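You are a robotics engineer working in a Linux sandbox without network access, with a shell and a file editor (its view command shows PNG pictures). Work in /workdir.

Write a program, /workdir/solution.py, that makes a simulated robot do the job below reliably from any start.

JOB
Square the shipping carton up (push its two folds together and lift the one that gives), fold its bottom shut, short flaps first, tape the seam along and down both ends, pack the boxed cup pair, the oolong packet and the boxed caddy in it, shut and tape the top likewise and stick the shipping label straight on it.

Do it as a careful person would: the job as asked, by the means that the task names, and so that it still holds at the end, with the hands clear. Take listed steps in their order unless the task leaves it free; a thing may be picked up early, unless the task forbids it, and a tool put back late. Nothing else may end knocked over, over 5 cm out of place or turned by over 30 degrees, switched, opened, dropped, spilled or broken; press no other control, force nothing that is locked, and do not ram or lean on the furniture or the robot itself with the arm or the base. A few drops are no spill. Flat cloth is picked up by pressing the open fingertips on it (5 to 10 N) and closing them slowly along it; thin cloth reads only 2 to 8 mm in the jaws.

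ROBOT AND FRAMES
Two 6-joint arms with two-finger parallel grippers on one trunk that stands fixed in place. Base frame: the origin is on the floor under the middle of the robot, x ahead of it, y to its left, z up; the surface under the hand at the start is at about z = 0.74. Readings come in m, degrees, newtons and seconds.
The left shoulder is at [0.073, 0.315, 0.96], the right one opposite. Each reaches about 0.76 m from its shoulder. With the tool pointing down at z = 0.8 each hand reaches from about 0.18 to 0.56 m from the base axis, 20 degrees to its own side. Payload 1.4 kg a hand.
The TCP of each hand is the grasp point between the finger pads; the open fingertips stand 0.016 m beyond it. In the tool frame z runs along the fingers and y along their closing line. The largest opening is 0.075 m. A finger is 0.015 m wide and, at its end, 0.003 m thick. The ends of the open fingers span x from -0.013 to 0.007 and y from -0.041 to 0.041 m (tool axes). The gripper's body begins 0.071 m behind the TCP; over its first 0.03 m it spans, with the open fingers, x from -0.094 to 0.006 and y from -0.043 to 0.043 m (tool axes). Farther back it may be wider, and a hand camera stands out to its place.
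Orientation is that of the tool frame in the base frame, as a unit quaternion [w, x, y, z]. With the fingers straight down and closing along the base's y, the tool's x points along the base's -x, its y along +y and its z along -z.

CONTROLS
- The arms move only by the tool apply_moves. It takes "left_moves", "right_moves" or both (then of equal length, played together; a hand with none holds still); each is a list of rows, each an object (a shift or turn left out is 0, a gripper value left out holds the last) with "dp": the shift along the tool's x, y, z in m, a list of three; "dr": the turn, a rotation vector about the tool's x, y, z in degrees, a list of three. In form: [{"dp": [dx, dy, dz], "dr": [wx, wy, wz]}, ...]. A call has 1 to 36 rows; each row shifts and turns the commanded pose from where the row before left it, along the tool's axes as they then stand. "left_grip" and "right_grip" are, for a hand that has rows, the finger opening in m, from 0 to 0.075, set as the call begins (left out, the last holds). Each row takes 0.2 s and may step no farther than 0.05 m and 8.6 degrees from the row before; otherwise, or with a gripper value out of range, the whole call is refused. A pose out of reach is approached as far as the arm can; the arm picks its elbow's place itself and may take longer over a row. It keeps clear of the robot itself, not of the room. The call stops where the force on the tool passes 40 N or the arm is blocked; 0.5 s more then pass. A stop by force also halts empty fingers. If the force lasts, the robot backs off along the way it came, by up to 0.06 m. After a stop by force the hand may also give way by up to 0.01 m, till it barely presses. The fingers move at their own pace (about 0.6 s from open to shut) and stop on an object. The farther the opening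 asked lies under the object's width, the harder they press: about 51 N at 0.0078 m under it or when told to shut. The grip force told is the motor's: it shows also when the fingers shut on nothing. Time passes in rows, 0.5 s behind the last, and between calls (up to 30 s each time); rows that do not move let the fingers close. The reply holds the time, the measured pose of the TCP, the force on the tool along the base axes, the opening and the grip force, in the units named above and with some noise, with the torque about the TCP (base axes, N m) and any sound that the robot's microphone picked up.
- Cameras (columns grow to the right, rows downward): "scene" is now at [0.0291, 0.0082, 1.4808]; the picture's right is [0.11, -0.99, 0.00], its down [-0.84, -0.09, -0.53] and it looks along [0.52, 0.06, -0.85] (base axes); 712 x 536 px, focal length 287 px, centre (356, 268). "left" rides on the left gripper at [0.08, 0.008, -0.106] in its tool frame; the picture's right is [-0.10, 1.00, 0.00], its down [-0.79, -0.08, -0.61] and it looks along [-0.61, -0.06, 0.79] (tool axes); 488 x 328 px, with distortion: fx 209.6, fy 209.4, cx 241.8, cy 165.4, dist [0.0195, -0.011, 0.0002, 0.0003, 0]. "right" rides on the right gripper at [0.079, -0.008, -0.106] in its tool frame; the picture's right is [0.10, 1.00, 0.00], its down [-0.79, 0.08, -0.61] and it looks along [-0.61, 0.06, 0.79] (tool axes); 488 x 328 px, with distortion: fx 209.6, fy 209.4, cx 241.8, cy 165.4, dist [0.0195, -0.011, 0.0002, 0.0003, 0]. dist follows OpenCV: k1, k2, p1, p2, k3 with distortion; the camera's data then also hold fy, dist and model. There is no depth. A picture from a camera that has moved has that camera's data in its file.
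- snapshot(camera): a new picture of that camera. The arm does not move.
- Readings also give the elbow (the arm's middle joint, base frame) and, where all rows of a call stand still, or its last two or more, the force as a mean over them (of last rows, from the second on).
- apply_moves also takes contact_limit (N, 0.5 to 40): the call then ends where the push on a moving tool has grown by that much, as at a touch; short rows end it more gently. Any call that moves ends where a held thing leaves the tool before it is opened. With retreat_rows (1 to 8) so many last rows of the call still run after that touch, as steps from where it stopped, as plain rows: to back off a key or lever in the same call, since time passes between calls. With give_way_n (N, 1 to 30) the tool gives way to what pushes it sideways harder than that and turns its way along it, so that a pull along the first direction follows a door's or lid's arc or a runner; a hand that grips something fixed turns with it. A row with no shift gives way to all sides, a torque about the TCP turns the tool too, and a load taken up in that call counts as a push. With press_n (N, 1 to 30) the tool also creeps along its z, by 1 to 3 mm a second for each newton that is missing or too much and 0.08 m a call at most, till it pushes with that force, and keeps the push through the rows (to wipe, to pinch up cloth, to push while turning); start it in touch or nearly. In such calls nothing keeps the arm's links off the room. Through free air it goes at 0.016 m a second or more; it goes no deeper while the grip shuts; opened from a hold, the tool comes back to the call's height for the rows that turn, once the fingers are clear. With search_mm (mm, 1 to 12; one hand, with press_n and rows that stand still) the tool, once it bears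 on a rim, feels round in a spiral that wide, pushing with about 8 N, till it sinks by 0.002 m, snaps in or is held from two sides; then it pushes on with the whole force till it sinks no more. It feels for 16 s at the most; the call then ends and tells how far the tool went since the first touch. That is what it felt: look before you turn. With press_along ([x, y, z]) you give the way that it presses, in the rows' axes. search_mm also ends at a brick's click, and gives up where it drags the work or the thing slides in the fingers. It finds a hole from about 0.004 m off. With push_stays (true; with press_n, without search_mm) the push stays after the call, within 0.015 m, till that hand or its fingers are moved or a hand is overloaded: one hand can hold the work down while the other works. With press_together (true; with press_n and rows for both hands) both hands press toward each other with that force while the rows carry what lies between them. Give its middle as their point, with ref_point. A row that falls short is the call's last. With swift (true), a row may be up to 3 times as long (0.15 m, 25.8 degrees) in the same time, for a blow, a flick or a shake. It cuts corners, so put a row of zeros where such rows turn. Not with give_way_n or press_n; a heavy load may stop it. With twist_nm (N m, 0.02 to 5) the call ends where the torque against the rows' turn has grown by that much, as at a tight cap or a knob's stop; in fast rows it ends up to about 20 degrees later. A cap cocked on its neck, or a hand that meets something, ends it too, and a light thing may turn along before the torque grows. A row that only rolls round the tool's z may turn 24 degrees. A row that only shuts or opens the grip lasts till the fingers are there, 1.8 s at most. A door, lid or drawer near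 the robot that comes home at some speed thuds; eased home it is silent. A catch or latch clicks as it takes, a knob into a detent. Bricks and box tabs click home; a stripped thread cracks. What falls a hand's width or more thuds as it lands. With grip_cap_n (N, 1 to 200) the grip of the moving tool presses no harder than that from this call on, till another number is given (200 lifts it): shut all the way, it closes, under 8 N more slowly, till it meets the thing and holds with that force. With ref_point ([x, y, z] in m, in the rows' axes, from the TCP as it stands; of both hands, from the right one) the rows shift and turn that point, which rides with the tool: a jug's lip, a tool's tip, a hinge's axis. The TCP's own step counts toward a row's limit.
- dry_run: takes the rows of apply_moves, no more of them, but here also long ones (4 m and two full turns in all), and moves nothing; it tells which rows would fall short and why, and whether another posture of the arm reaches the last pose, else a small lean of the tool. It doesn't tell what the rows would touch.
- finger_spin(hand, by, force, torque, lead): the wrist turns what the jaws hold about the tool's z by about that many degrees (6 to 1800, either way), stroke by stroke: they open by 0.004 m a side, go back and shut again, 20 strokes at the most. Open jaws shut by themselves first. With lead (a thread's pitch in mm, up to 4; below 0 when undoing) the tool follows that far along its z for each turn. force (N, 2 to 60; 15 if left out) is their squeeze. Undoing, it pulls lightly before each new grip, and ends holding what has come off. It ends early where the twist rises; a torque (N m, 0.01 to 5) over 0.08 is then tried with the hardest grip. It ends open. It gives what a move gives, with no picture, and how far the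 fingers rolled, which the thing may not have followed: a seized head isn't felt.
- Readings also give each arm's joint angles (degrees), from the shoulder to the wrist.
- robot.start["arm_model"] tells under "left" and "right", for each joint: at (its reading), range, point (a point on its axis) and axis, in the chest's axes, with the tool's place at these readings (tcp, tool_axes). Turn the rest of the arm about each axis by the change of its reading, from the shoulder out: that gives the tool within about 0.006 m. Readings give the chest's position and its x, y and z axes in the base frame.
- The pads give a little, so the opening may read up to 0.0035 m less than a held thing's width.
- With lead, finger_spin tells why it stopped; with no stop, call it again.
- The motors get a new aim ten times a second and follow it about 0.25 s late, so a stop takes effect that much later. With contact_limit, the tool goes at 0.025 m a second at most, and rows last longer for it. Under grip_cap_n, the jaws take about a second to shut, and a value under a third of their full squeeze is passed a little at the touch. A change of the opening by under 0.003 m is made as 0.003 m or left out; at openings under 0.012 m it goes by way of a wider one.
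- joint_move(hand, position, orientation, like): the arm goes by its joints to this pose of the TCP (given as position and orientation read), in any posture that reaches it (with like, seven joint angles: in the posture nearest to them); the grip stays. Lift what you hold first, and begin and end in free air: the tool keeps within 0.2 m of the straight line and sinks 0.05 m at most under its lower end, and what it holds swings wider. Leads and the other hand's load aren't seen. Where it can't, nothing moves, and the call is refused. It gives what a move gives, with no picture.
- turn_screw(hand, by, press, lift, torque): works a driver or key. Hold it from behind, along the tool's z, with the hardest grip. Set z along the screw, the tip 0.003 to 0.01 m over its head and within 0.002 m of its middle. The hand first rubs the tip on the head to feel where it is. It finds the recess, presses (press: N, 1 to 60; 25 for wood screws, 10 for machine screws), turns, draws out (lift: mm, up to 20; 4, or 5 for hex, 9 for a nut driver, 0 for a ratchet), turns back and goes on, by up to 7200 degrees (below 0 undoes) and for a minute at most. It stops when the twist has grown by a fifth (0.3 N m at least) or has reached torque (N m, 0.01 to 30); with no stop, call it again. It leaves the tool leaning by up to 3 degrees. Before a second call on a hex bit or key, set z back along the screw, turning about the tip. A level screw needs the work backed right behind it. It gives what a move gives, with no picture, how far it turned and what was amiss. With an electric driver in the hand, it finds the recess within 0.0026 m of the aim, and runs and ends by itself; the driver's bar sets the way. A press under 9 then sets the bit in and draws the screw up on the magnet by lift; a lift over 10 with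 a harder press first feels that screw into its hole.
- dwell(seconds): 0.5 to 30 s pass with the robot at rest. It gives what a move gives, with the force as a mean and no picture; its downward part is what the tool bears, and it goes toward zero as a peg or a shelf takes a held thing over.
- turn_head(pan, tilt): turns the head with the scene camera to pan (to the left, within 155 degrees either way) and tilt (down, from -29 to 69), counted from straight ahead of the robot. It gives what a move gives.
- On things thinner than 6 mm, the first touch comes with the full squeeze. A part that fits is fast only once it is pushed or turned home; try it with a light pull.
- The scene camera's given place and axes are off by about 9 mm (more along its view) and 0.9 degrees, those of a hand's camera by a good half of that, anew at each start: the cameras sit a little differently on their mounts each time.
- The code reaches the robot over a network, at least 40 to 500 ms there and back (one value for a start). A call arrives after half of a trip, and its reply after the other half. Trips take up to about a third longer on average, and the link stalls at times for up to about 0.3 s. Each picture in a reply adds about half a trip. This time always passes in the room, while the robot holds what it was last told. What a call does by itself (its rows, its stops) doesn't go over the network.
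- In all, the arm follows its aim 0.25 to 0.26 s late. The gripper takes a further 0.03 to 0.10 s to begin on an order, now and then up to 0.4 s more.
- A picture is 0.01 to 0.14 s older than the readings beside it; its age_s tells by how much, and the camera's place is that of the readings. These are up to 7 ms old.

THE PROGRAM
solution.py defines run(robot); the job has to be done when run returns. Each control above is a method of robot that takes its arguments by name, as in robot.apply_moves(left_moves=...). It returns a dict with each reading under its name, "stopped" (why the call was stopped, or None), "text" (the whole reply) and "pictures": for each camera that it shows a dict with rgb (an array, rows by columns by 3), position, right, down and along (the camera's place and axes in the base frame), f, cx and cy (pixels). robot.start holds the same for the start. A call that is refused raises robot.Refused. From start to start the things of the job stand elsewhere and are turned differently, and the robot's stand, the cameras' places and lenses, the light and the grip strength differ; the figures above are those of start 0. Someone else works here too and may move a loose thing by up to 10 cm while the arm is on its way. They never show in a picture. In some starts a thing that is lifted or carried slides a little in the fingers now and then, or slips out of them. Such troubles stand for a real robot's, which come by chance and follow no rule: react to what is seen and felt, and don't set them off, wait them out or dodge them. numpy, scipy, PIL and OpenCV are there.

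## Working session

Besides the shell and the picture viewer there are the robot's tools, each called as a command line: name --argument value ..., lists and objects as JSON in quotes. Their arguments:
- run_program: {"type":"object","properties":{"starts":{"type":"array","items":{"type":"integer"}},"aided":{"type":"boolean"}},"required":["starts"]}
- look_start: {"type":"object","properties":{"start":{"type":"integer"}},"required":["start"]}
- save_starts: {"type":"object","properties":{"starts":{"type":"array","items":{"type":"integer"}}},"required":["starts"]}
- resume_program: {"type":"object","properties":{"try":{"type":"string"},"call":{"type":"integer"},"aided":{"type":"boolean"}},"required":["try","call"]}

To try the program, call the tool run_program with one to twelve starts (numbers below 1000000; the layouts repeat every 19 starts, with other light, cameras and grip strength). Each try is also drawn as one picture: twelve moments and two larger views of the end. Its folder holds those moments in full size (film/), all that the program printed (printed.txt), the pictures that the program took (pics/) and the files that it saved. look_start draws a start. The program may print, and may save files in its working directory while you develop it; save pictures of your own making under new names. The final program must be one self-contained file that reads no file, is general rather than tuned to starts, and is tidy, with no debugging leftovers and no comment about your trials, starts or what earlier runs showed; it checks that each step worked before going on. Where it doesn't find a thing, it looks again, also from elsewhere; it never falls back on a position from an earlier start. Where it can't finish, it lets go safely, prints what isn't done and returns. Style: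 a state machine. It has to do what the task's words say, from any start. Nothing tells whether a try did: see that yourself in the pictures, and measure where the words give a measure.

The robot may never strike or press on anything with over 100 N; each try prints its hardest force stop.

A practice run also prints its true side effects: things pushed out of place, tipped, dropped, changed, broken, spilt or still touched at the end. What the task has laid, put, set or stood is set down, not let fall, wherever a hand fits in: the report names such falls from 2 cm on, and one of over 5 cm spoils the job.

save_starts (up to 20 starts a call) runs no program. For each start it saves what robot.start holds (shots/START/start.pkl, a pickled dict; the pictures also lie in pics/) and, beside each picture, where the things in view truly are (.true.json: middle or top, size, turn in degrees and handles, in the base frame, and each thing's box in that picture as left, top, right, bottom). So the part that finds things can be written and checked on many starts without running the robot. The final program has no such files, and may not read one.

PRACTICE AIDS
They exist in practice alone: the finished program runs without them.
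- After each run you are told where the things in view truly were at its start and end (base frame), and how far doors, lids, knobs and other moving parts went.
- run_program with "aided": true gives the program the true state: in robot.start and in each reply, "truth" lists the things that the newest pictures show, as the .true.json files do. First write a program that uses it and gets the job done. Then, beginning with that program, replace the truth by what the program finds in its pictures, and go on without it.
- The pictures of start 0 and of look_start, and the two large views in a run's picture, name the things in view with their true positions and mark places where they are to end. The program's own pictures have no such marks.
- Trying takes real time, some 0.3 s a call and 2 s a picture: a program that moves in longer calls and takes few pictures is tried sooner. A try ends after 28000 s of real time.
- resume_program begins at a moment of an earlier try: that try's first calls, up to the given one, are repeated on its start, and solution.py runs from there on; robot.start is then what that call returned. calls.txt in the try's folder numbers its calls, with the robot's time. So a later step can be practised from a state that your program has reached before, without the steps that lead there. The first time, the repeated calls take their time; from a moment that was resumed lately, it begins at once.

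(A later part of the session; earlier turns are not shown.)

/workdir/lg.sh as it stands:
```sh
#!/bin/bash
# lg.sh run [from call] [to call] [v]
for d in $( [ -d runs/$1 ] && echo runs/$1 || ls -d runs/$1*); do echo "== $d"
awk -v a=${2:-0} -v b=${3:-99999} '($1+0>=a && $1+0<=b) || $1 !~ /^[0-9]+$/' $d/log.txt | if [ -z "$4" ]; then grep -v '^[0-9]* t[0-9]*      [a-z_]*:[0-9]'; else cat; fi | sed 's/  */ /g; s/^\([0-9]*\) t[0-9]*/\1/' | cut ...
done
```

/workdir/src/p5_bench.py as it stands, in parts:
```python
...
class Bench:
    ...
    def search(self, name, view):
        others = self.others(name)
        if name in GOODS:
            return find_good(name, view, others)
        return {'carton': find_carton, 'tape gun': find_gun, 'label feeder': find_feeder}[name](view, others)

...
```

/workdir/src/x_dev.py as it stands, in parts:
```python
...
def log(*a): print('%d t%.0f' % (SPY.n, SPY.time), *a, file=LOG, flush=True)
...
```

```bash
cd /workdir && cat > tmp/tp.py <<'EOF'
import re,glob,sys
for d in sorted(glob.glob('runs/%s*'%sys.argv[1])):
    L=[l for l in open(d+'/log.txt') if 'tape_seam:' in l and '>>' not in l and ' r[' in l]
    runs=[]; prev=None
    for l in L:
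        k=int(re.search(r'tape_seam:(\d+)',l)[1])
        if k!=prev: runs.append([])
        prev=k; runs[-1].append(l)
    for r in runs:
        if len(r)>=10 and 'tape_seam:'+sys.argv[2] in r[0]:
            print(d[-2:],r[0].split()[0],' '.join(re.search(r' r\[.*?\] e(\[.*?\] \[.*?\])',l)[1].replace('] [','|').replace('-0','0') for l in r[-5:]))
EOF
python3 tmp/tp.py 084 2408; ./lg.sh 084_start44 768 790 v | cut -c1-170;  ./lg.sh 084_start41 644 656 v | cut -c1-170
```

```text
40 412 [0 -1 -4|0 1 0] [1 0 5|1 0 0] [1 -1 5|0 -1 -1] [1 -3 4|0 -1 -1] [0 -2 3|0 -1 -1]
40 815 [1 -4 -11|-1 1 0] [2 -4 -5|0 0 0] [1 -3 -2|1 0 0] [2 -2 -1|0 0 0] [2 -4 -1|1 0 0]
41 357 [-2 0 -7|0 1 0] [0 2 3|1 0 0] [3 -2 5|1 -1 -1] [2 -1 6|1 -1 -1] [1 -2 4|1 -1 -1]
41 731 [0 -1 -4|0 1 0] [1 0 2|1 0 0] [5 -4 9|-1 -2 -1] [6 0 28|1 -4 -1] [0 6 52|1 -9 0]
44 381 [-1 1 -8|0 1 0] [0 1 -2|0 0 0] [2 -2 -1|-1 -1 -1] [2 -2 -2|-1 -1 -1] [1 -2 -3|-1 -1 -1]
44 798 [5 -8 -17|-4 -2 0] [5 -6 -16|-3 -2 0] [3 -4 -7|0 -1 0] [5 -3 -12|0 -1 0] [5 -4 -12|0 -1 0]
46 383 [-2 1 -7|-1 1 1] [-1 1 1|0 0 0] [2 -3 7|-2 -2 -1] [13 -17 11|-7 -7 -4] [18 -18 27|-10 -12 -5]
46 469 [-1 -1 -7|-1 1 1] [0 -1 0|0 0 0] [2 -2 8|-1 -2 0] [2 0 25|0 -4 0] [-2 6 52|2 -8 1]
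46 555 [-1 -1 -6|0 1 0] [0 -1 0|0 0 0] [-1 -2 1|1 0 -1] [-1 -2 2|0 0 -1] [0 -3 2|0 0 -1]
46 903 [-3 -6 -8|-1 1 0] [-2 -5 -1|-1 0 0] [1 -5 6|-2 -3 0] [16 -21 11|-7 -7 -5] [16 -20 26|-10 -12 -4]
46 990 [-6 -4 -9|-1 1 1] [-5 -3 -4|0 0 1] [-1 -7 -3|-1 -1 -1] [-3 -6 -3|-1 -1 0] [-3 -8 -3|-1 -1 0]
49 332 [-1 -1 -10|-1 1 0] [0 -1 -5|-1 0 0] [0 -2 -5|-1 0 0] [0 -2 -4|-1 0 0] [1 -3 -4|-1 0 -1]
49 667 [-2 -1 -9|-2 1 0] [0 0 -4|-1 0 0] [1 -2 -3|-1 0 0] [1 -2 -3|-1 -1 0] [2 -3 -1|-1 -1 0]
50 462 [-2 3 -8|0 1 0] [-1 2 -2|0 0 0] [0 -1 -4|0 0 0] [0 0 -1|-1 0 -1] [0 -2 -3|0 0 0]
50 856 [2 0 -10|0 1 0] [3 1 -5|0 1 0] [4 -1 -5|0 1 -1] [3 -2 -4|0 0 -1] [3 -1 -5|0 0 0]
51 404 [1 1 -4|0 1 1] [1 0 0|1 0 0] [-1 1 1|1 0 0] [2 0 5|2 0 0] [0 0 3|1 0 1]
51 709 [5 -6 -10|-3 -1 -1] [4 -4 -8|-2 0 0] [0 0 -2|0 0 0] [2 0 -3|0 0 0] [1 0 -3|0 0 1]
53 356 [0 2 -5|0 1 0] [1 1 0|0 0 0] [2 0 5|1 0 -1] [2 1 2|0 0 -1] [2 1 2|0 -1 -1]
53 680 [-1 -1 -12|-1 1 0] [0 1 -5|-1 0 0] [3 -2 -1|0 0 -1] [2 -3 -1|0 0 -1] [2 -2 -2|0 0 -1]
55 432 [0 -1 -12|-1 1 0] [1 0 -3|0 0 0] [0 -2 -3|0 0 0] [0 -1 -2|-1 0 0] [1 -2 -2|0 0 0]
55 759 [-2 0 -10|-1 1 1] [-1 1 -3|0 0 0] [1 -3 -3|-1 0 -1] [0 -3 -4|-2 -1 0] [0 -2 -4|-2 -1 0]
56 315 [-1 1 -6|-1 1 0] [-1 1 1|0 0 0] [2 -1 2|-1 -1 -1] [2 -2 4|0 -1 -1] [2 -3 1|0 -1 -1]
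56 706 [-2 -1 -7|-1 1 0] [0 -1 -1|0 0 0] [2 -3 0|0 0 -1] [2 -4 0|0 0 -1] [2 -5 1|0 0 -1]
== runs/084_start44
768 approach:1736/tape_seam l[323 -134 922] e[-5 2 2] [0 0 0] F[-1 3 0] w70 r[501 -304 1029] e[-1 -1 -5] [-0 1 -0] F[-2 1 -4] w22
770 see approach:1738/tape_seam m0.90 n270 moved [-0 0 0] carton at [375 -184 790] 45 [89 90 82 86 86 79 83 52 49] | err [-1 2 0] yaw -0.2 true [90 ? ? 90 ? 87 87 52 52] 
771 approach:1741/tape_seam l[323 -134 923] e[-4 2 2] [0 0 0] F[1 -2 1] w70
772 approach:1742/tape_seam l[329 -135 924] e[2 1 3] [-0 -0 0] F[-0 0 0] w70
773 tape_seam:2391/tape_top l[327 -134 878] e[-0 2 0] [0 -0 0] F[-0 0 4] w70
774 tape_seam:2391/tape_top l[326 -133 858] e[-2 3 -6] [1 0 -0] F[-0 -0 8] w52
775 >> tape_seam:2391/tape_top stopped in row 3 (left hand): the arm was blocked (hand on something outside); the commanded pose is now the measured one
775 tape_seam:2391/tape_top l[327 -135 856] e[0 0 0] [0 0 0] F[-2 2 5] w37 r[499 -303 1024] e[0 0 0] [0 0 0] F[-0 -1 -3] w22
777 see tape_seam:2393/tape_top m1.00 n109 moved [-1 -0 0] carton at [374 -184 790] 45 [89 90 82 86 86 90 90 88 89] | err [-2 2 0] yaw -0.1 true [90 ? ? 90 ? 90 90 89 89]
780 hold tape_seam:2394/tape_top m0.90 n174 w22 [1 -0 -2] [-1 1 1] tape gun at [467 -286 825] -137 | err [-2 0 2] [-3 1 1] yaw 12 tilt 89
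781 tape_seam:2398/tape_top r[498 -301 992] e[4 -2 4] [-0 -1 0] F[-0 -0 -3] w22
782 tape_seam:2399/tape_top r[495 -299 987] e[1 -0 -1] [0 -0 0] F[-0 1 -2] w22
783 tape_seam:2400/tape_top r[485 -289 988] e[2 -2 0] [-0 -1 -0] F[3 -1 -4] w22
784 >> tape_seam:2400/tape_top heard: rip
784 tape_seam:2400/tape_top r[482 -286 986] e[1 1 -1] [-0 -0 0] F[7 -3 -4] w22
785 >> tape_seam:2400/tape_top heard: snap, rip
785 tape_seam:2400/tape_top r[481 -287 1011] e[-0 1 -4] [-0 -0 0] F[4 -3 -6] w22
786 tape_seam:2400/tape_top r[480 -288 1034] e[-2 -1 -3] [-0 -1 -0] F[2 -2 -7] w22
787 tape_seam:2400/tape_top r[477 -283 1050] e[-2 0 -1] [0 -1 0] F[-0 -1 -5] w22
788 tape_seam:2400/tape_top r[465 -270 1055] e[-0 -0 -1] [0 -0 0] F[3 -1 -3] w22
789 >> tape_seam:2400/tape_top heard: rip
789 tape_seam:2400/tape_top r[462 -270 1052] e[-1 -2 3] [-0 -1 -1] F[1 -2 4] w22
790 >> tape_seam:2400/tape_top heard: rip
790 tape_seam:2400/tape_top r[434 -240 1053] e[3 -5 3] [-1 -3 -1] F[2 -1 4] w22
== runs/084_start41
644 push_flap:2331/fold_flaps l[418 206 834] e[-5 1 -1] [-2 0 -0] F[1 -1 16] w0 r[379 129 863] e[2 0 4] [1 -0 -0] F[-2 -1 7] w0
645 fold_flaps:2288/fold_top l[421 282 900] e[-3 6 -5] [2 1 -0] F[-2 -1 0] w0 r[381 131 862] e[4 3 3] [1 -1 0] F[-1 -1 5] w0
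646 >> fold_flaps:2289/fold_top stopped in row 3 (right hand): the arm was blocked (hand on something outside); the commanded pose is now the measured one
646 fold_flaps:2289/fold_top l[420 281 901] e[0 0 0] [0 0 0] F[-0 -0 0] w0 r[381 132 855] e[0 0 0] [0 0 0] F[-1 -2 4] w0
648 see fold_flaps:2292/fold_top m0.73 n229 moved [4 5 0] carton at [409 134 790] 10 [90 90 90 88 85 89 90 88 1] | err [-2 -1 0] yaw -0.3 true [90 ? ? ? ? 90 90 90 1] til
649 fold_flaps:2294/fold_top l[494 222 901] e[-2 -1 -4] [-0 1 -0] F[4 2 0] w0 r[381 133 857] e[0 1 2] [0 -0 0] F[-1 -1 4] w0
650 fold_flaps:2295/fold_top l[496 223 905] e[0 -1 -0] [-0 0 0] F[3 2 -1] w0
651 push_flap:2325/fold_flaps l[481 221 910] e[0 -0 1] [-0 -0 0] F[3 2 -1] w0
652 push_flap:2331/fold_flaps l[458 217 904] e[-6 -1 -4] [-0 2 0] F[7 2 1] w0 r[383 130 852] e[2 -3 -3] [-0 -1 -0] F[-8 -3 19] w0
653 push_flap:2331/fold_flaps l[444 214 900] e[3 1 -1] [1 -1 0] F[7 1 1] w0 r[381 129 851] e[0 -4 -4] [-1 -0 0] F[-7 -3 19] w0
654 >> push_flap:2331/fold_flaps stopped in row 4 (right hand): the arm was blocked (hand on something outside); the commanded pose is now the measured one
654 push_flap:2331/fold_flaps l[442 214 899] e[0 0 0] [0 0 0] F[1 3 4] w0 r[381 132 855] e[0 0 0] [0 0 0] F[-2 -3 5] w0
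655 push_flap:2331/fold_flaps l[413 209 883] e[-15 -3 -8] [-0 4 -0] F[2 -0 4] w0 r[383 129 852] e[1 -3 -3] [-1 -0 -0] F[-7 -3 20] w0
656 >> push_flap:2331/fold_flaps stopped in row 6 (right hand): the arm was blocked (hand on something outside); the commanded pose is now the measured one
656 push_flap:2331/fold_flaps l[401 207 860] e[0 0 0] [0 0 0] F[0 1 3] w0 r[382 132 855] e[0 0 0] [0 0 0] F[-2 -2 4] w0
```

```bash
cd /workdir && ./lg.sh 084_start51 196 218 v | cut -c1-150 | sed 's/:[0-9]*\/[a-z_]*//';  ./lg.sh 084_start44 618 629 v | cut -c1-150;  ./lg.sh 084_start41 783 793 v | cut -c1-150; ./lg.sh 084_start41 802 816 v | grep -E "peel|overlap" | cut -c1-150; ./lg.sh 084_start56 92 96 v | cut -c1-150; grep -h " label m" runs/084*/log.txt | cut -d' ' -f4-9 | tr '\n' ';'
```

```text
== runs/084_start51
196 see look_round m0.99 n193 moved [-4 -10 0] carton at [341 -0 746] -1 [2 0 0 0 0 0 0 0 0] | err [-0 -0 -0] true [? ? ? ? ? ? ? ? ?] ti
196 READY squaring [341 -0 0] -1 ease 0.5
197 approach l[340 189 775] e[-2 2 -3] [1 0 -0] F[0 0 1] w0 r[337 -198 780] e[2 -1 -2] [-1 -1 0] F[-2 0 1] w0
200 see approach m0.93 n405 moved [-0 -1 0] carton at [341 -2 746] -1 [2 0 0 0 0 0 0 0 0] | err [-0 -1 -0] yaw 0.3 true [2 0 0 0 0 0 ?
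201 approach l[342 188 775] e[0 2 -2] [0 0 0] F[2 1 -0] w0 r[336 -198 781] e[1 0 -2] [-0 -0 0] F[-1 -0 1] w0
202 approach l[342 186 777] e[0 -0 -1] [0 -0 0] F[2 2 -2] w0 r[334 -199 782] e[-1 -1 -0] [-0 1 -0] F[-2 1 1] w0
203 meet_folds l[344 185 753] e[3 -1 0] [-0 -0 0] F[-1 -0 1] w0 r[335 -199 758] e[0 -1 -0] [-0 0 -0] F[-2 1 2] w0
204 meet_folds l[346 187 750] e[4 1 -2] [0 -1 -0] F[-2 2 7] w0
205 meet_folds l[346 186 750] e[4 0 -2] [0 -1 -0] F[-1 3 8] w0 r[331 -190 756] e[-4 -1 -1] [0 1 -1] F[2 -1 -2] w0
206 meet_folds l[345 186 751] e[4 0 -2] [0 -1 -0] F[-2 2 8] w0 r[340 -198 760] e[1 -2 1] [0 0 -0] F[-1 0 1] w0
207 meet_folds l[345 186 750] e[4 0 -3] [1 -1 -0] F[-3 2 8] w0 r[336 -187 758] e[-3 -1 -1] [0 1 -1] F[1 -2 -1] w0
208 meet_folds l[345 186 750] e[4 0 -3] [1 -1 -0] F[-2 2 7] w0 r[336 -182 758] e[-3 -2 -0] [0 1 -1] F[2 -2 -2] w0
209 meet_folds l[346 186 751] e[4 -0 -2] [0 -1 0] F[-1 5 9] w0 r[335 -181 758] e[-4 -1 0] [0 1 -1] F[2 -8 -2] w0
210 squeeze l[346 185 751] e[0 -1 0] [0 -0 -0] F[-2 8 9] w0 r[331 -179 774] e[-4 -0 1] [0 1 -1] F[0 -10 -1] w0
211 squeeze l[346 185 752] e[1 -1 1] [-0 1 0] F[-1 12 8] w0 r[329 -179 774] e[-5 0 2] [0 2 -0] F[-0 -15 -1] w0
212 squeeze l[346 184 752] e[1 -2 1] [-0 1 0] F[-1 16 10] w0 r[329 -179 777] e[-5 -0 2] [0 2 -0] F[1 -17 -0] w0
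213 squeeze l[348 184 751] e[3 -2 0] [-0 0 -0] F[-2 14 10] w0 r[332 -178 788] e[-3 -1 1] [0 1 -0] F[1 -16 -0] w0
214 squeeze l[349 186 751] e[4 -0 0] [0 0 -0] F[0 13 10] w0 r[333 -175 806] e[-2 -4 0] [0 0 -1] F[1 -15 1] w0
215 squeeze l[350 188 751] e[4 2 0] [0 0 0] F[-1 13 12] w0 r[334 -168 824] e[-1 -9 -4] [-2 0 -1] F[1 -15 2] w0
216 squeeze l[349 189 751] e[4 3 -0] [0 0 0] F[-1 6 10] w0 r[334 -164 806] e[-1 9 5] [3 1 0] F[-1 2 1] w0
217 squeeze l[349 189 750] e[4 3 -1] [1 0 0] F[0 6 10] w0 r[332 -171 779] e[-3 9 6] [3 1 0] F[-2 1 2] w0
218 squeeze l[349 189 750] e[4 3 -1] [1 0 0] F[-0 5 11] w0 r[334 -175 764] e[-1 6 6] [3 1 -0] F[-2 2 1] w0
218 SETBACK square the carton has not opened
== runs/084_start44
618 look_round:1728/prepare 
619 see look_round:1731/prepare m0.94 n163 moved [-2 -3 0] carton at [343 23 790] -31 [89 90 82 86 86 1 1 2 -1] | err [-1 -0 0] true [? ? ? ? ? ? ? ? 
619 READY packing [343 23 0] -31 ease 1.0
620 approach:1736/take l[356 319 841] e[-3 -1 1] [0 0 0] F[-2 -1 -1] w74
622 see approach:1738/take m1.00 n89 moved [-0 1 0] boxed caddy at [359 321 760] -120 | err [-0 1 0] yaw -0 tilt 0
623 approach:1741/take l[358 321 841] e[-1 0 1] [-0 -0 0] F[-3 -0 0] w74
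624 approach:1742/take l[358 321 840] e[-1 0 -0] [-0 -0 0] F[-3 0 1] w74
625 take:1781/pack_good l[358 322 785] e[-1 1 -0] [0 0 0] F[1 -1 1] w74
626 take:1783/pack_good l[357 321 784] e[-2 1 -1] [0 0 0] F[-0 -0 1] w74
627 take:1784/pack_good 
628 take:1788/pack_good l[358 321 817] e[-1 -0 2] [0 0 0] F[-0 0 -2] w0
629 check_hold:1769/take 
629 SETBACK pack the boxed caddy is not in the hand
== runs/084_start41
783 look_round:1728/prepare 
784 see look_round:1731/prepare m0.92 n185 moved [-0 -0 0] carton at [405 55 790] 5 [90 90 90 88 85 90 89 86 86] | err [-1 -0 0] true [90 ? ? ? ? 90 ?
784 READY labelling [405 55 0] 5 ease 1.3
785 peel_label:2560/label r[484 -189 826] e[-4 0 -4] [-0 1 0] F[-0 -0 2] w24
786 peel_label:2561/label r[491 -187 833] e[3 2 3] [0 -1 -0] F[-1 0 2] w24
787 peel_label:2562/label r[523 -189 830] e[-4 3 8] [0 -1 0] F[-14 -2 8] w24
788 peel_label:2563/label 
789 peel_label:2564/label r[520 -189 818] e[-7 3 -4] [0 1 1] F[-21 -3 13] w0
790 peel_label:2566/label r[521 -193 831] e[4 -2 -5] [-0 1 -0] F[2 0 -2] w0
791 peel_label:2566/label r[499 -192 858] e[6 -2 -3] [-0 1 -0] F[1 0 -2] w0
792 peel_label:2566/label r[439 -187 893] e[6 -1 1] [0 0 -0] F[2 -0 -1] w0
793 overlap label 0.71 1.00
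793 SETBACK label the label has stayed on the feeder
802 peel_label:2560/label r[485 -190 825] e[-3 -1 -5] [-0 1 0] F[1 -0 2] w24
803 peel_label:2561/label r[491 -189 831] e[3 1 1] [0 -0 -0] F[-1 -1 0] w24
804 peel_label:2562/label r[524 -190 829] e[-3 1 7] [1 -1 0] F[-13 -2 8] w24
805 peel_label:2563/label r[533 -189 822] e[6 2 0] [0 -0 0] F[-1 0 1] w24
806 peel_label:2564/label r[536 -190 826] e[9 2 4] [0 -1 0] F[-4 0 3] w0
807 peel_label:2566/label r[521 -190 833] e[4 1 -4] [-1 0 0] F[1 0 -2] w0
808 peel_label:2566/label r[497 -188 860] e[4 1 -2] [-0 0 0] F[2 0 -2] w0
809 peel_label:2566/label r[439 -185 893] e[6 1 2] [-0 -0 0] F[2 -0 -2] w0
810 overlap label 0.02 1.00
814 overlap label 0.87 0.85
== runs/084_start56
92 put:1800/carry l[496 459 812] e[-2 -0 3] [0 0 0] F[-6 -1 0] w54
94 hold put:1801/carry m0.96 n80 w54 [-0 -0 2] [-0 -1 -0] boxed cup pair at [497 460 796] -180 | err [-3 0 1] yaw 0 tilt 0
95 >> put:1803/carry the left forearm leant on something, up to 7 N
95 put:1803/carry l[499 460 803] e[0 1 5] [0 -1 0] F[0 -0 -0] w54
96 put:1804/carry 
m1.00 n33 [-32 11 64] 1.4;m1.00 n162 [-36 -1 5] 0.6;m1.00 n29 [-35 9 64] 1.8;m1.00 n174 [-41 -3 5] -0.1;m1.00 n34 [-36 14 61] 1.8;m0.77 n163 [-37 5 5] -0.7;m1.00 n26 [-33 15 61] 1.4;m0.97 n160 [-38 6 5] 0.6;m1.00 n32 [-32 15 61] 1.9;m1.00 n159 [-36 7 5] -0.5;m0.97 n36 [-33 13 62] 2.8;m0.97 n165 [-43 3 5] 0.1;m1.00 n31 [-30 15 61] 2.0;m0.95 n171 [-42 3 5] -0.2;m1.00 n31 [-29 14 62] 2.2;m1.00 n176 [-38 5 5] -0.6;m1.00 n37 [-35 14 61] 2.5;m0.99 n179 [-41 4 5] -0.5;m1.00 n27 [-37 11 63] 2.4;m1.00 n156 [-38 -2 5] 0.4;
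```

```bash
cd /workdir && ls && wc -l src/* && cat src/p1* src/p2*
```

```text
__pycache__
an.sh
build.sh
cal1.py
cal2.py
cal3.py
cal4.py
cap.py
ck.py
ctx.sh
dev.sh
e.py
e1.py
e10.py
e11.py
e12.py
e13.py
e14.py
e15.py
e16.py
e17.py
e18.py
e19.py
e2.py
e20.py
e21.py
e22.py
e23.py
e24.py
e25.py
e26.py
e27.py
e28.py
e29.py
e3.py
e30.py
e31.py
e32.py
e33.py
e34.py
e35.py
e36.py
e37.py
e38.py
e4.py
e5.py
e6.py
e7.py
e8.py
e9.py
ed.py
fit.py
fit2.py
grid.py
hc.py
kin.py
last.sh
lay.py
lg.sh
lib0.py
lib1.py
lib2.py
load.py
m.sh
maps.txt
mk.sh
mock.py
mock2.py
mock3.py
mont.py
pics
po.sh
rect.py
replay.py
rt.sh
runs
sf2.py
sf3.py
sf4.py
sf5.py
sf6.py
sf7.py
sfm.py
shots
show.sh
solution.py
src
start0
t.py
tmp
why.py
   243 src/p1_geometry.py
   283 src/p2_arms.py
   273 src/p3_calib.py
   380 src/p4_things.py
   105 src/p5_bench.py
   151 src/p6_poses.py
   202 src/p7_plan.py
   387 src/p8_worker.py
   590 src/p9_job.py
   133 src/x_dev.py
  2747 total
"""Set up, pack, tape and label a shipping carton with two arms.

The program first calibrates arms and cameras against each other and maps the table.  A state
machine (class Job) then works through the steps; each state looks, acts, checks its result and
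names the next state.  Lengths are in m, angles in degrees, forces in N.  A pose is a pair
(position, rotation matrix) in the base frame.
"""
import collections
import contextlib
import copy
import itertools
import math
import re

import cv2
import numpy as np
from scipy import ndimage
from scipy.linalg import block_diag
from scipy.sparse.csgraph import connected_components
from scipy.spatial.transform import Rotation

# ---------------------------------------------------------------- geometry

HANDS = ('left', 'right')
SIDE = {'left': 1, 'right': -1}
OTHER = {'left': 'right', 'right': 'left'}
TABLE = .74
EYE = np.eye(3)


class Setback(Exception):
    """A step did not work; the state machine looks again and decides how to go on."""
    weight = 1


class Mishap(Setback):
    """A thing was moved or has slipped, which says little about the step."""
    weight = .3


def vec(*x):
    return np.array(x, float)


def unit(v):
    return np.asarray(v, float) / np.linalg.norm(v)


def sin(a):
    return math.sin(math.radians(a))


def cos(a):
    return math.cos(math.radians(a))


def acos(x):
    return math.degrees(math.acos(min(1, max(-1, x))))


def wrap(a, period=360):
    return (a + period / 2) % period - period / 2


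def Rx(a):
    return vec([1, 0, 0], [0, cos(a), -sin(a)], [0, sin(a), cos(a)])


def Ry(a):
    return vec([cos(a), 0, sin(a)], [0, 1, 0], [-sin(a), 0, cos(a)])


def Rz(a):
    return vec([cos(a), -sin(a), 0], [sin(a), cos(a), 0], [0, 0, 1])


def rotvec(R):
    return Rotation.from_matrix(R).as_rotvec(degrees=True)


def rotmat(v):
    return cv2.Rodrigues(np.radians(v))[0]


def heading(v):
    return math.degrees(math.atan2(v[1], v[0]))


def frame(x, y, yaw, z=0.):
    return vec(x, y, z), Rz(yaw)


def on(F, pose):
    """A pose given in the frame F, in the base frame."""
    return F[0] + F[1] @ pose[0], F[1] @ pose[1]


def inverse(F):
    return -F[1].T @ F[0], F[1].T


def shifted(pose, d):
    return pose[0] + d, pose[1]


def raised(pose, dz):
    return shifted(pose, vec(0, 0, dz))


def blend(a, b, n):
    """n even steps from pose a to pose b."""
    turn = rotvec(a[1].T @ b[1])
    return [(a[0] + (b[0] - a[0]) * k / n, a[1] @ rotmat(turn * k / n)) for k in range(1, n + 1)]


def apart(a, b, step, turn):
    """How far two poses lie apart, in units of a step or a turn."""
    return max(np.linalg.norm(b[0] - a[0]) / step, acos((np.trace(a[1].T @ b[1]) - 1) / 2) / turn)


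def steps(a, b, step, turn):
    return max(1, math.ceil(apart(a, b, step, turn)))


# ---------------------------------------------------------------- arm model

DOWN = np.diag([-1., 1, -1])
TIP = vec(-.003, 0, .016)
WRIST_TO_TCP = vec(.044, 0, .1663)
UPPER_ARM, FOREARM, WRIST_LINK = .264, vec(-.06, 0, .245), .074
LIMITS = vec([-148, 173], [-88, 118], [2, 175], [-88, 88], [2, 178], [-118, 118])
STIFFNESS = vec(80, 80, 80, 10, 10, 10)        # N m per radian


def pointing(azimuth, tilt):
    """Fingers tilted from straight down toward an azimuth, with the camera on the lower side."""
    return Rz(azimuth) @ Ry(-tilt) @ DOWN


def tips(p, R, point=TIP):
    """The TCP's pose that puts a point of the tool (the fingertips) at p."""
    return np.asarray(p, float) - R @ point, R


# Balls (x, y, z, radius) that cover the links.
FINGER = vec(*[(x, y, z, r) for xs, y, z, r in (((.002, -.008), .001, .012, .004),
                                                ((0, -.016, -.032), .004, -.008, .006),
                                                ((-.002, -.027, -.052), .008, -.032, .01),
                                                ((-.004, -.04, -.075), .014, -.058, .014)) for x in xs])
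PALM = vec(*[(x, y, -.082, .019) for x in (-.074, -.04, -.006) for y in (-.028, .028)], (-.044, 0, -.118, .034))
CAMERA_POST = vec((.02, .01, -.118, .012), (.05, .011, -.117, .011), (.088, .012, -.118, .02))
UPPER = vec(*[(0, 0, z, r) for z, r in ((.09, .046), (.15, .048), (.21, .066), (.264, .064))])
FORE = vec(*[(-.06, 0, z, r) for z, r in ((.03, .042), (.1, .034), (.17, .032), (.245, .04))])
WRIST = vec((0, 0, .03, .034), (0, 0, .074, .036), (-.056, 0, .07, .034))


class Chain:
    """The links and joints of one arm."""

    def __init__(self, hand):
        self.side, self.base, self.limits = SIDE[hand], frame(.06, .3 * SIDE[hand], 0, .96), LIMITS

    def links(self, q):
        """Frames of the upper arm, forearm, wrist link and tool."""
        s = self.side
        R1 = self.base[1] @ Rz(-s * q[0])
        p1, R2 = self.base[0] + .02 * R1[:, 0], R1 @ Ry(q[1])
        p2, R3 = p1 + UPPER_ARM * R2[:, 2], R2 @ Ry(q[2])
        p3, R4 = p2 + R3 @ FOREARM, R3 @ Ry(q[3])
        R = R4 @ Rx(-s * q[4]) @ Ry(q[5]) @ Rx(90 * s)
        return (p1, R2), (p2, R3), (p3, R4), (p3 + WRIST_LINK * R4[:, 2] + R @ WRIST_TO_TCP, R)

    def fk(self, q):
        return self.links(q)[3]

    def ik(self, pose):
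        """Joint angles for a pose, and the margin to the nearest limit (degrees, or mm of reach)."""
        s, (p, R) = self.side, on(inverse(self.base), pose)
        w = p - R @ WRIST_TO_TCP
        azimuth = heading(w)
        M = Rz(-azimuth) @ R @ Rx(-90 * s)
        pitch = (heading((-s * M[2, 1], -s * M[0, 1])) + 60) % 360 - 60
        r, z = math.hypot(w[0], w[1]) - .02 - WRIST_LINK * sin(pitch), w[2] - WRIST_LINK * cos(pitch)
        a, b, d = UPPER_ARM, math.hypot(*FOREARM), math.hypot(r, z)
        bend = acos((d * d - a * a - b * b) / (2 * a * b))
        q2 = heading((z, r)) - heading((a + b * cos(bend), b * sin(bend)))
        q3 = bend + heading((FOREARM[2], -FOREARM[0]))
        q = vec(-s * azimuth, q2, q3, pitch - q2 - q3, acos(M[1, 1]), heading((s * M[1, 2], -s * M[1, 0])))
        return q, min((q - self.limits[:, 0]).min(), (self.limits[:, 1] - q).min(), (a + b - d) * 1000)

    def torques(self, q, force, point):
        """Joint torques of a force at a point of the tool."""
        upper, fore, wrist, tool = self.links(q)
        s, centre = self.side, wrist[0] + WRIST_LINK * wrist[1][:, 2]
        axes = vec(-s * self.base[1][:, 2], upper[1][:, 1], fore[1][:, 1], wrist[1][:, 1], -s * wrist[1][:, 0],
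                   -s * tool[1][:, 2])
        places = vec(self.base[0], upper[0], fore[0], wrist[0], centre, centre)
        return (np.cross(tool[0] + tool[1] @ point - places, force) * axes).sum(1)

    def ball_groups(self, q, width):
        """Balls that cover the arm and its hand, in convex groups."""
        upper, fore, wrist, tool = self.links(q)
        finger = FINGER + (0, width / 2, 0, 0)
        return [placed(F, b) for F, b in ((upper, UPPER), (fore, FORE), (wrist, WRIST), (tool, PALM), (tool, finger),
                                          (tool, finger * (1, -1, 1, 1)), (tool, CAMERA_POST * (1, self.side, 1, 1)))]


def placed(F, spheres):
    out = spheres.copy()
    out[:, :3] = F[0] + spheres[:, :3] @ F[1].T
    return out


def box(F, low, high):
    """An obstacle: the box between two corners given in the frame F."""
    low, high = vec(*low), vec(*high)
    return F[0] + F[1] @ (low + high) / 2, F[1], (high - low) / 2


def corners(obstacle):
    centre, axes, half = obstacle
    return centre + vec(*itertools.product((-1, 1), repeat=3)) * half @ axes.T


class Room:
    """Obstacles: boxes, and perhaps a function that gives the distance of points from further ones."""

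    def __init__(self, boxes, field=None):
        self.boxes, self.field = boxes, field
        self.centres, self.axes, self.halves = (np.array(x) for x in zip(*boxes))

    def __add__(self, boxes):
        return Room(self.boxes + boxes, self.field)

    def gap(self, spheres):
        """The least distance of balls from the obstacles."""
        d = np.abs((spheres[None, :, :3] - self.centres[:, None]) @ self.axes) - self.halves[:, None]
        d = (np.sqrt((np.maximum(d, 0) ** 2).sum(2)) + np.minimum(d.max(2), 0)).min(0)
        return ((np.minimum(d, self.field(spheres[:, :3])) if self.field else d) - spheres[:, 3]).min()


def ball_gap(a, b):
    return (np.linalg.norm(a[:, None, :3] - b[None, :, :3], axis=2) - a[:, None, 3] - b[None, :, 3]).min()

# ---------------------------------------------------------------- arm control

BASE = frame(0, 0, 0)
PLATE = box(BASE, (-.2, -.56, .8), (.178, .56, .862))
BODY = Room([PLATE, box(BASE, (-.06, -.028, .8), (.002, .028, 1.6))])
SAG = vec(0, 1.3, .2, 3, 7, 0)                 # degrees that a link droops for each metre of lever
TABLE_TOP = box(BASE, (-1, -1, 0), (1, 1, TABLE))
REST = vec(-35, -20, 120, 70, 90, 0)


class Arm(Chain):
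    """What is known about one arm: where it is meant to be, and how it errs."""

    def __init__(self, name):
        super().__init__(name)
        self.name, self.nominal = name, Chain(name)
        self.offset = np.zeros(6)              # true minus read joint angles
        self.backlash = vec(.18, .03, .03, .02, .07, .03)
        self.friction = vec(.35, 1.3, .95, .9, .85, .85)   # degrees that a joint trails its command
        self.lead = np.zeros(6)                # the way that each joint last turned, -1 to 1
        self.trim = np.zeros(6)
        self.push = np.zeros(3)
        self.point = TIP                       # where on the tool the push acts
        self.load = None                       # balls that cover what the hand holds
        self.weight = 0.                       # the part of its weight that the arm bears
        self.adrift = False                    # whether a stop has left the command known only roughly
        self.read = self.width = self.opening = self.aim = self.command = None

    def error(self, q):
        return self.offset - self.backlash * self.lead + SAG * self.torques(q, (0, 0, -1), (-.04, 0, -.13))

    @property
    def q(self):
        return self.read + self.error(self.read)

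    @property
    def pose(self):
        return self.fk(self.q)

    def balls(self, q=None):
        q = self.q if q is None else q
        held = [] if self.load is None else [placed(self.fk(q), self.load)]
        return np.vstack(self.ball_groups(q, max(self.width, self.opening)) + held)

    def leeway(self, q, push=(0, 0, 0)):
        """How far the arm is from the robot's body, at the joint angles that are commanded for a push."""
        return BODY.gap(np.vstack(self.ball_groups(q + np.degrees(self.torques(q, push, self.point) / STIFFNESS), 0)[1:]))

    def nearest(self, pose_of, units, need=6, span=8):
        """The pose nearest to pose_of(0, 0) that the arm reaches well, clear of the robot's body."""
        best = None
        for i, j in sorted(itertools.product(range(-span, span + 1), repeat=2), key=lambda k: math.hypot(*k)):
            pose = pose_of(i * units[0], j * units[1])
            q, margin = self.ik(pose)
            if margin > 0 and pose[0][0] < .35:
                margin = min(margin, 600 * self.leeway(q))
            if margin >= need:
                return pose
            if best is None or margin > best[0]:
                best = margin, pose
        return best[1]

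    def rebase(self):
        """Go on from where the arm has come to rest."""
        self.aim, self.command, self.push, self.trim = self.pose, self.nominal.fk(self.read), np.zeros(3), np.zeros(6)

    def command_for(self, q, before, push):
        """The pose to command so that the arm truly stands at q and pushes as asked."""
        self.lead += (np.sign(q - before) - self.lead) * np.minimum(1, abs(q - before) / .12)
        while np.linalg.norm(push) > 4 and self.leeway(q, push) < -.007:
            push = .85 * push
        torques = self.torques(q, push, self.point)
        if self.load is not None:
            torques += self.torques(q, (0, 0, self.weight), self.load[:, :3].mean(0))
        q = q - self.error(q) + self.lead * self.friction + self.trim + np.degrees(torques / STIFFNESS)
        return self.nominal.fk(np.clip(q, LIMITS[:, 0] + .5, LIMITS[:, 1] - .5))


class Arms:
    """Moves both arms to true poses, with feed-forward for friction, backlash and pushes."""

    def __init__(self, robot):
        self.robot = robot
        self.arm = {h: Arm(h) for h in HANDS}
        self.heard, self.stopped = [], None
        self.note(robot.start)
        for arm in self.arm.values():
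            arm.opening = arm.width
            arm.rebase()

    def __getitem__(self, hand):
        return self.arm[hand]

    def note(self, reply):
        for h, arm in self.arm.items():
            arm.read, arm.width = np.delete(reply[h + '_joint angles'], 2), reply[h + '_width']
        for sounds in re.findall(r'heard: (.*)', reply['text']):
            self.heard += re.findall(r'\w+', sounds)
        return reply

    def wait(self, seconds):
        self.note(self.robot.dwell(seconds=seconds))

    def play(self, paths, grip=None, push=None, hold=1, **options):
        """Run equally long lists of poses; pushes are ramped over them.  False if cut short."""
        count, push = len(next(iter(paths.values()))), push or {}
        rows = {h: [self[h].command] for h in paths}
        before = {h: self[h].ik(self[h].aim)[0] for h in paths}
        for k in [*range(count)] + [count - 1] * hold:
            goal = {}
            for h, path in paths.items():
                arm, (q, margin) = self[h], self[h].ik(path[k])
                if margin < -4:
                    raise Setback(f'a pose is out of the {h} arm\'s reach')
                force = arm.push + (push.get(h, arm.push) - arm.push) * (k + 1) / count
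                goal[h], before[h] = arm.command_for(q, before[h], force), q
            n = max(steps(rows[h][-1], goal[h], .049, 8.5) for h in paths)
            for h in paths:
                rows[h] += blend(rows[h][-1], goal[h], n)
        for h, path in paths.items():
            self[h].aim, self[h].push = path[-1], vec(*push.get(h, self[h].push))
            self[h].opening = (grip or {}).get(h, self[h].opening)
        if not options:
            rows = {h: rows.get(h, [self[h].command] * max(map(len, rows.values()))) for h in HANDS}
        for h, width in (grip or {}).items():
            options[h + '_grip'] = float(width)
        return self.send({h: r[1:] for h, r in rows.items()}, options)

    def send(self, rows, options):
        self.stopped = None
        while left := len(next(iter(rows.values()))):
            size, call = math.ceil(left / math.ceil(left / 36)), dict(options)
            for h, path in rows.items():
                call[h + '_moves'] = [{'dp': (a[1].T @ (b[0] - a[0])).tolist(), 'dr': rotvec(a[1].T @ b[1]).tolist()}
                                      for a, b in zip([self[h].command] + path, path[:size])]
                self[h].command = path[size - 1]
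            reply = self.note(self.robot.apply_moves(**call))
            short = re.findall(r'(\w+) hand out of reach', reply['text'])
            self.stopped = reply['stopped'] or ('out of reach' if short else None)
            if self.stopped:
                halted = rows if reply['stopped'] else short
                for h in halted:
                    self[h].adrift = True
                emptied = re.search(r'in row (\d+) \((\w+) hand\): the held thing', reply['text'])
                if emptied and self[emptied[2]].load is None:
                    rows = self.rest_of(rows, min(size, int(emptied[1])) - 1)
                    continue
                for h in halted:
                    if reply['stopped'] or not self[h].push.any():
                        self[h].rebase()
                if emptied:
                    self[emptied[2]].load = None
                    raise Mishap(f'what the {emptied[2]} hand held has slipped out')
                return False
            rows = {h: path[size:] for h, path in rows.items()}
        return True

    def rest_of(self, rows, k):
        """The rows from the kth on, begun from where the arms have stopped."""
        for h in rows:
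            self[h].command = self[h].nominal.fk(self[h].read)
        n = max(steps(self[h].command, path[k], .02, 5) for h, path in rows.items())
        return {h: blend(self[h].command, path[k], n) + path[k + 1:] for h, path in rows.items()}

    def anchor(self, hand):
        """Make the command known again, by a move by joints to where the arm stands."""
        arm = self[hand]
        place, R = arm.nominal.fk(arm.read)
        with contextlib.suppress(self.robot.Refused):
            reply = self.note(self.robot.joint_move(hand=hand, position=place.tolist(), like=np.insert(arm.read, 2, 0).tolist(),
                                                    orientation=np.roll(Rotation.from_matrix(R).as_quat(), 1).tolist()))
            arm.rebase()
            arm.command, arm.adrift = (place, R), bool(reply['stopped'])

    def go(self, *waypoints, step=.012, turn=6, rows=1, **how):
        """Straight moves through waypoints, each a dict of poses by hand."""
        paths = {h: [self[h].aim] for h in waypoints[0]}
        for way in waypoints:
            n = max(rows, *(steps(paths[h][-1], way[h], step, turn) for h in paths))
            for h, path in paths.items():
                path += blend(path[-1], way[h], n)
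        return self.play({h: path[1:] for h, path in paths.items()}, **how)

    def move(self, hand, *poses, grip=None, push=None, **how):
        """The same for one hand; without poses it stays where it is."""
        return self.go(*[{hand: pose} for pose in poses or [self[hand].aim]], grip=None if grip is None else {hand: grip},
                       push=None if push is None else {hand: push}, **how)

    def stay(self, rows=3, grip=None, push=None, **how):
        """Change the grip or the push on the spot."""
        return self.go({h: self[h].aim for h in {**(grip or {}), **(push or {})}}, rows=rows, grip=grip, push=push, **how)

    def settle(self, *hands):
        """Take out what the joints still lack of their aim."""
        for h in hands:
            arm = self[h]
            error = arm.ik(arm.aim)[0] - arm.q
            error *= abs(error) > (.15, .35, .2, .3, .3, .3)
            arm.trim = np.clip(arm.trim + np.where(error * arm.lead > 0, 1, .5) * error, -1.5, 1.5)
            arm.lead = np.where(error != 0, np.sign(error), arm.lead)
        self.go({h: self[h].aim for h in hands})

    def route(self, hand, goal, room, other, clearance):
        """Joint angles along a free way to the goal (two trees grown toward each other), or None."""
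        arm, rng, room = self[hand], np.random.default_rng(0), room + [TABLE_TOP]

        def space(spheres):
            own = 1 if arm.load is None else ball_gap(spheres[-len(arm.load):], spheres[:8])
            return min(room.gap(spheres), BODY.gap(spheres[5:]), ball_gap(spheres, other) - .01, own)

        start = arm.ik(arm.aim)[0]
        ends = [(arm.balls(q), space(arm.balls(q))) for q in (start, goal)]
        if ends[1][1] < -.02:
            return None

        def free(q):
            spheres = arm.balls(q)
            return space(spheres) >= min(clearance, *(g - .003 + .15 * abs(spheres - s).max() for s, g in ends))

        def line(a, b):
            return np.linspace(a, b, 2 + int(abs((b - a) * (2, 2, 1.5, 1, 1, .7)).max() / 3))[1:]

        def grow(tree, target):
            way = min(tree, key=lambda w: np.linalg.norm(w[-1] - target))
            points = line(way[-1], target)
            reached = list(itertools.takewhile(free, points))
            if reached:
                tree.append(way + [reached[-1]])
            return len(reached) == len(points)

        trees, low = [[[start]], [[goal]]], np.maximum(arm.limits[:, 0] + 1, (-45, -45, 0, -90, 0, -180))
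        targets = [goal] + [arm.ik(shifted(arm.fk(q), d))[0] for d in vec((0, 0, .04), (0, 0, .09), (0, 0, .16), (0, .06 * SIDE[hand], .05))
                            for q in (goal, start)]
        for k in range(500):
            target = targets[k] if k < len(targets) else rng.normal((start + goal + REST) / 3, (25, 20, 20, 35, 30, 40))
            grow(trees[k % 2], np.clip(target, low, arm.limits[:, 1] - 1))
            if grow(trees[1 - k % 2], trees[k % 2][-1][-1]):
                stops = trees[0][-1] + trees[1][-1][-2::-1]
                way = [start] + [q for a, b in zip(stops, stops[1:]) for q in line(a, b)]
                for _ in range(40 * (k > 0)):
                    i, j = sorted(rng.integers(len(way), size=2))
                    short = list(line(way[i], way[j]))
                    if len(short) < j - i - 1 and all(map(free, short[::-3] + short)):
                        way[i + 1:j + 1] = short
                return way
        return None

    def travel(self, goals, room, grip=None, again=True):
        """Bring hands to poses through free air, together where that is safe."""
        for h in goals:
            self[h].opening = (grip or {}).get(h, self[h].opening)
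            if self[h].adrift:
                self.anchor(h)
        q = {h: self[h].ik(pose)[0] for h, pose in goals.items()}
        for clearance, order in itertools.product((.018, .011, .005), itertools.permutations(goals)):
            ways, at = {}, {h: self[h].q for h in HANDS}
            for h in order:
                ways[h] = self.route(h, q[h], room, self[OTHER[h]].balls(at[OTHER[h]]), clearance)
                at[h] = q[h]
            if None not in ways.values():
                break
        else:
            raise Setback('there is no free way for the arm')
        legs = [{h: way} for h, way in ways.items()]
        if len(legs) == 2:
            n = max(map(len, ways.values()))
            both = {h: way + way[-1:] * (n - len(way)) for h, way in ways.items()}
            gaps = [ball_gap(self['left'].balls(a), self['right'].balls(b)) for a, b in zip(both['left'], both['right'])]
            if min(gaps) >= min(.03, gaps[0], gaps[-1]):
                legs = [both]
        for leg in legs:
            for h in leg:
                self[h].trim = np.zeros(6)
            pace = 1 if any(self[h].weight > 2 for h in leg) else 2
            paths = {h: [self[h].fk(x) for x in way[pace:-1:pace] + way[-1:]] for h, way in leg.items()}
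            if not self.play(paths, {h: w for h, w in (grip or {}).items() if h in leg}, {h: np.zeros(3) for h in leg}):
                if again and 'the arm was blocked;' in self.stopped:
                    return self.travel(goals, room, grip, False)
                raise Setback('the arm was stopped on its way: ' + self.stopped)

    def park(self, room, hands=HANDS):
        self.travel({h: self[h].fk(REST) for h in hands}, room)
```

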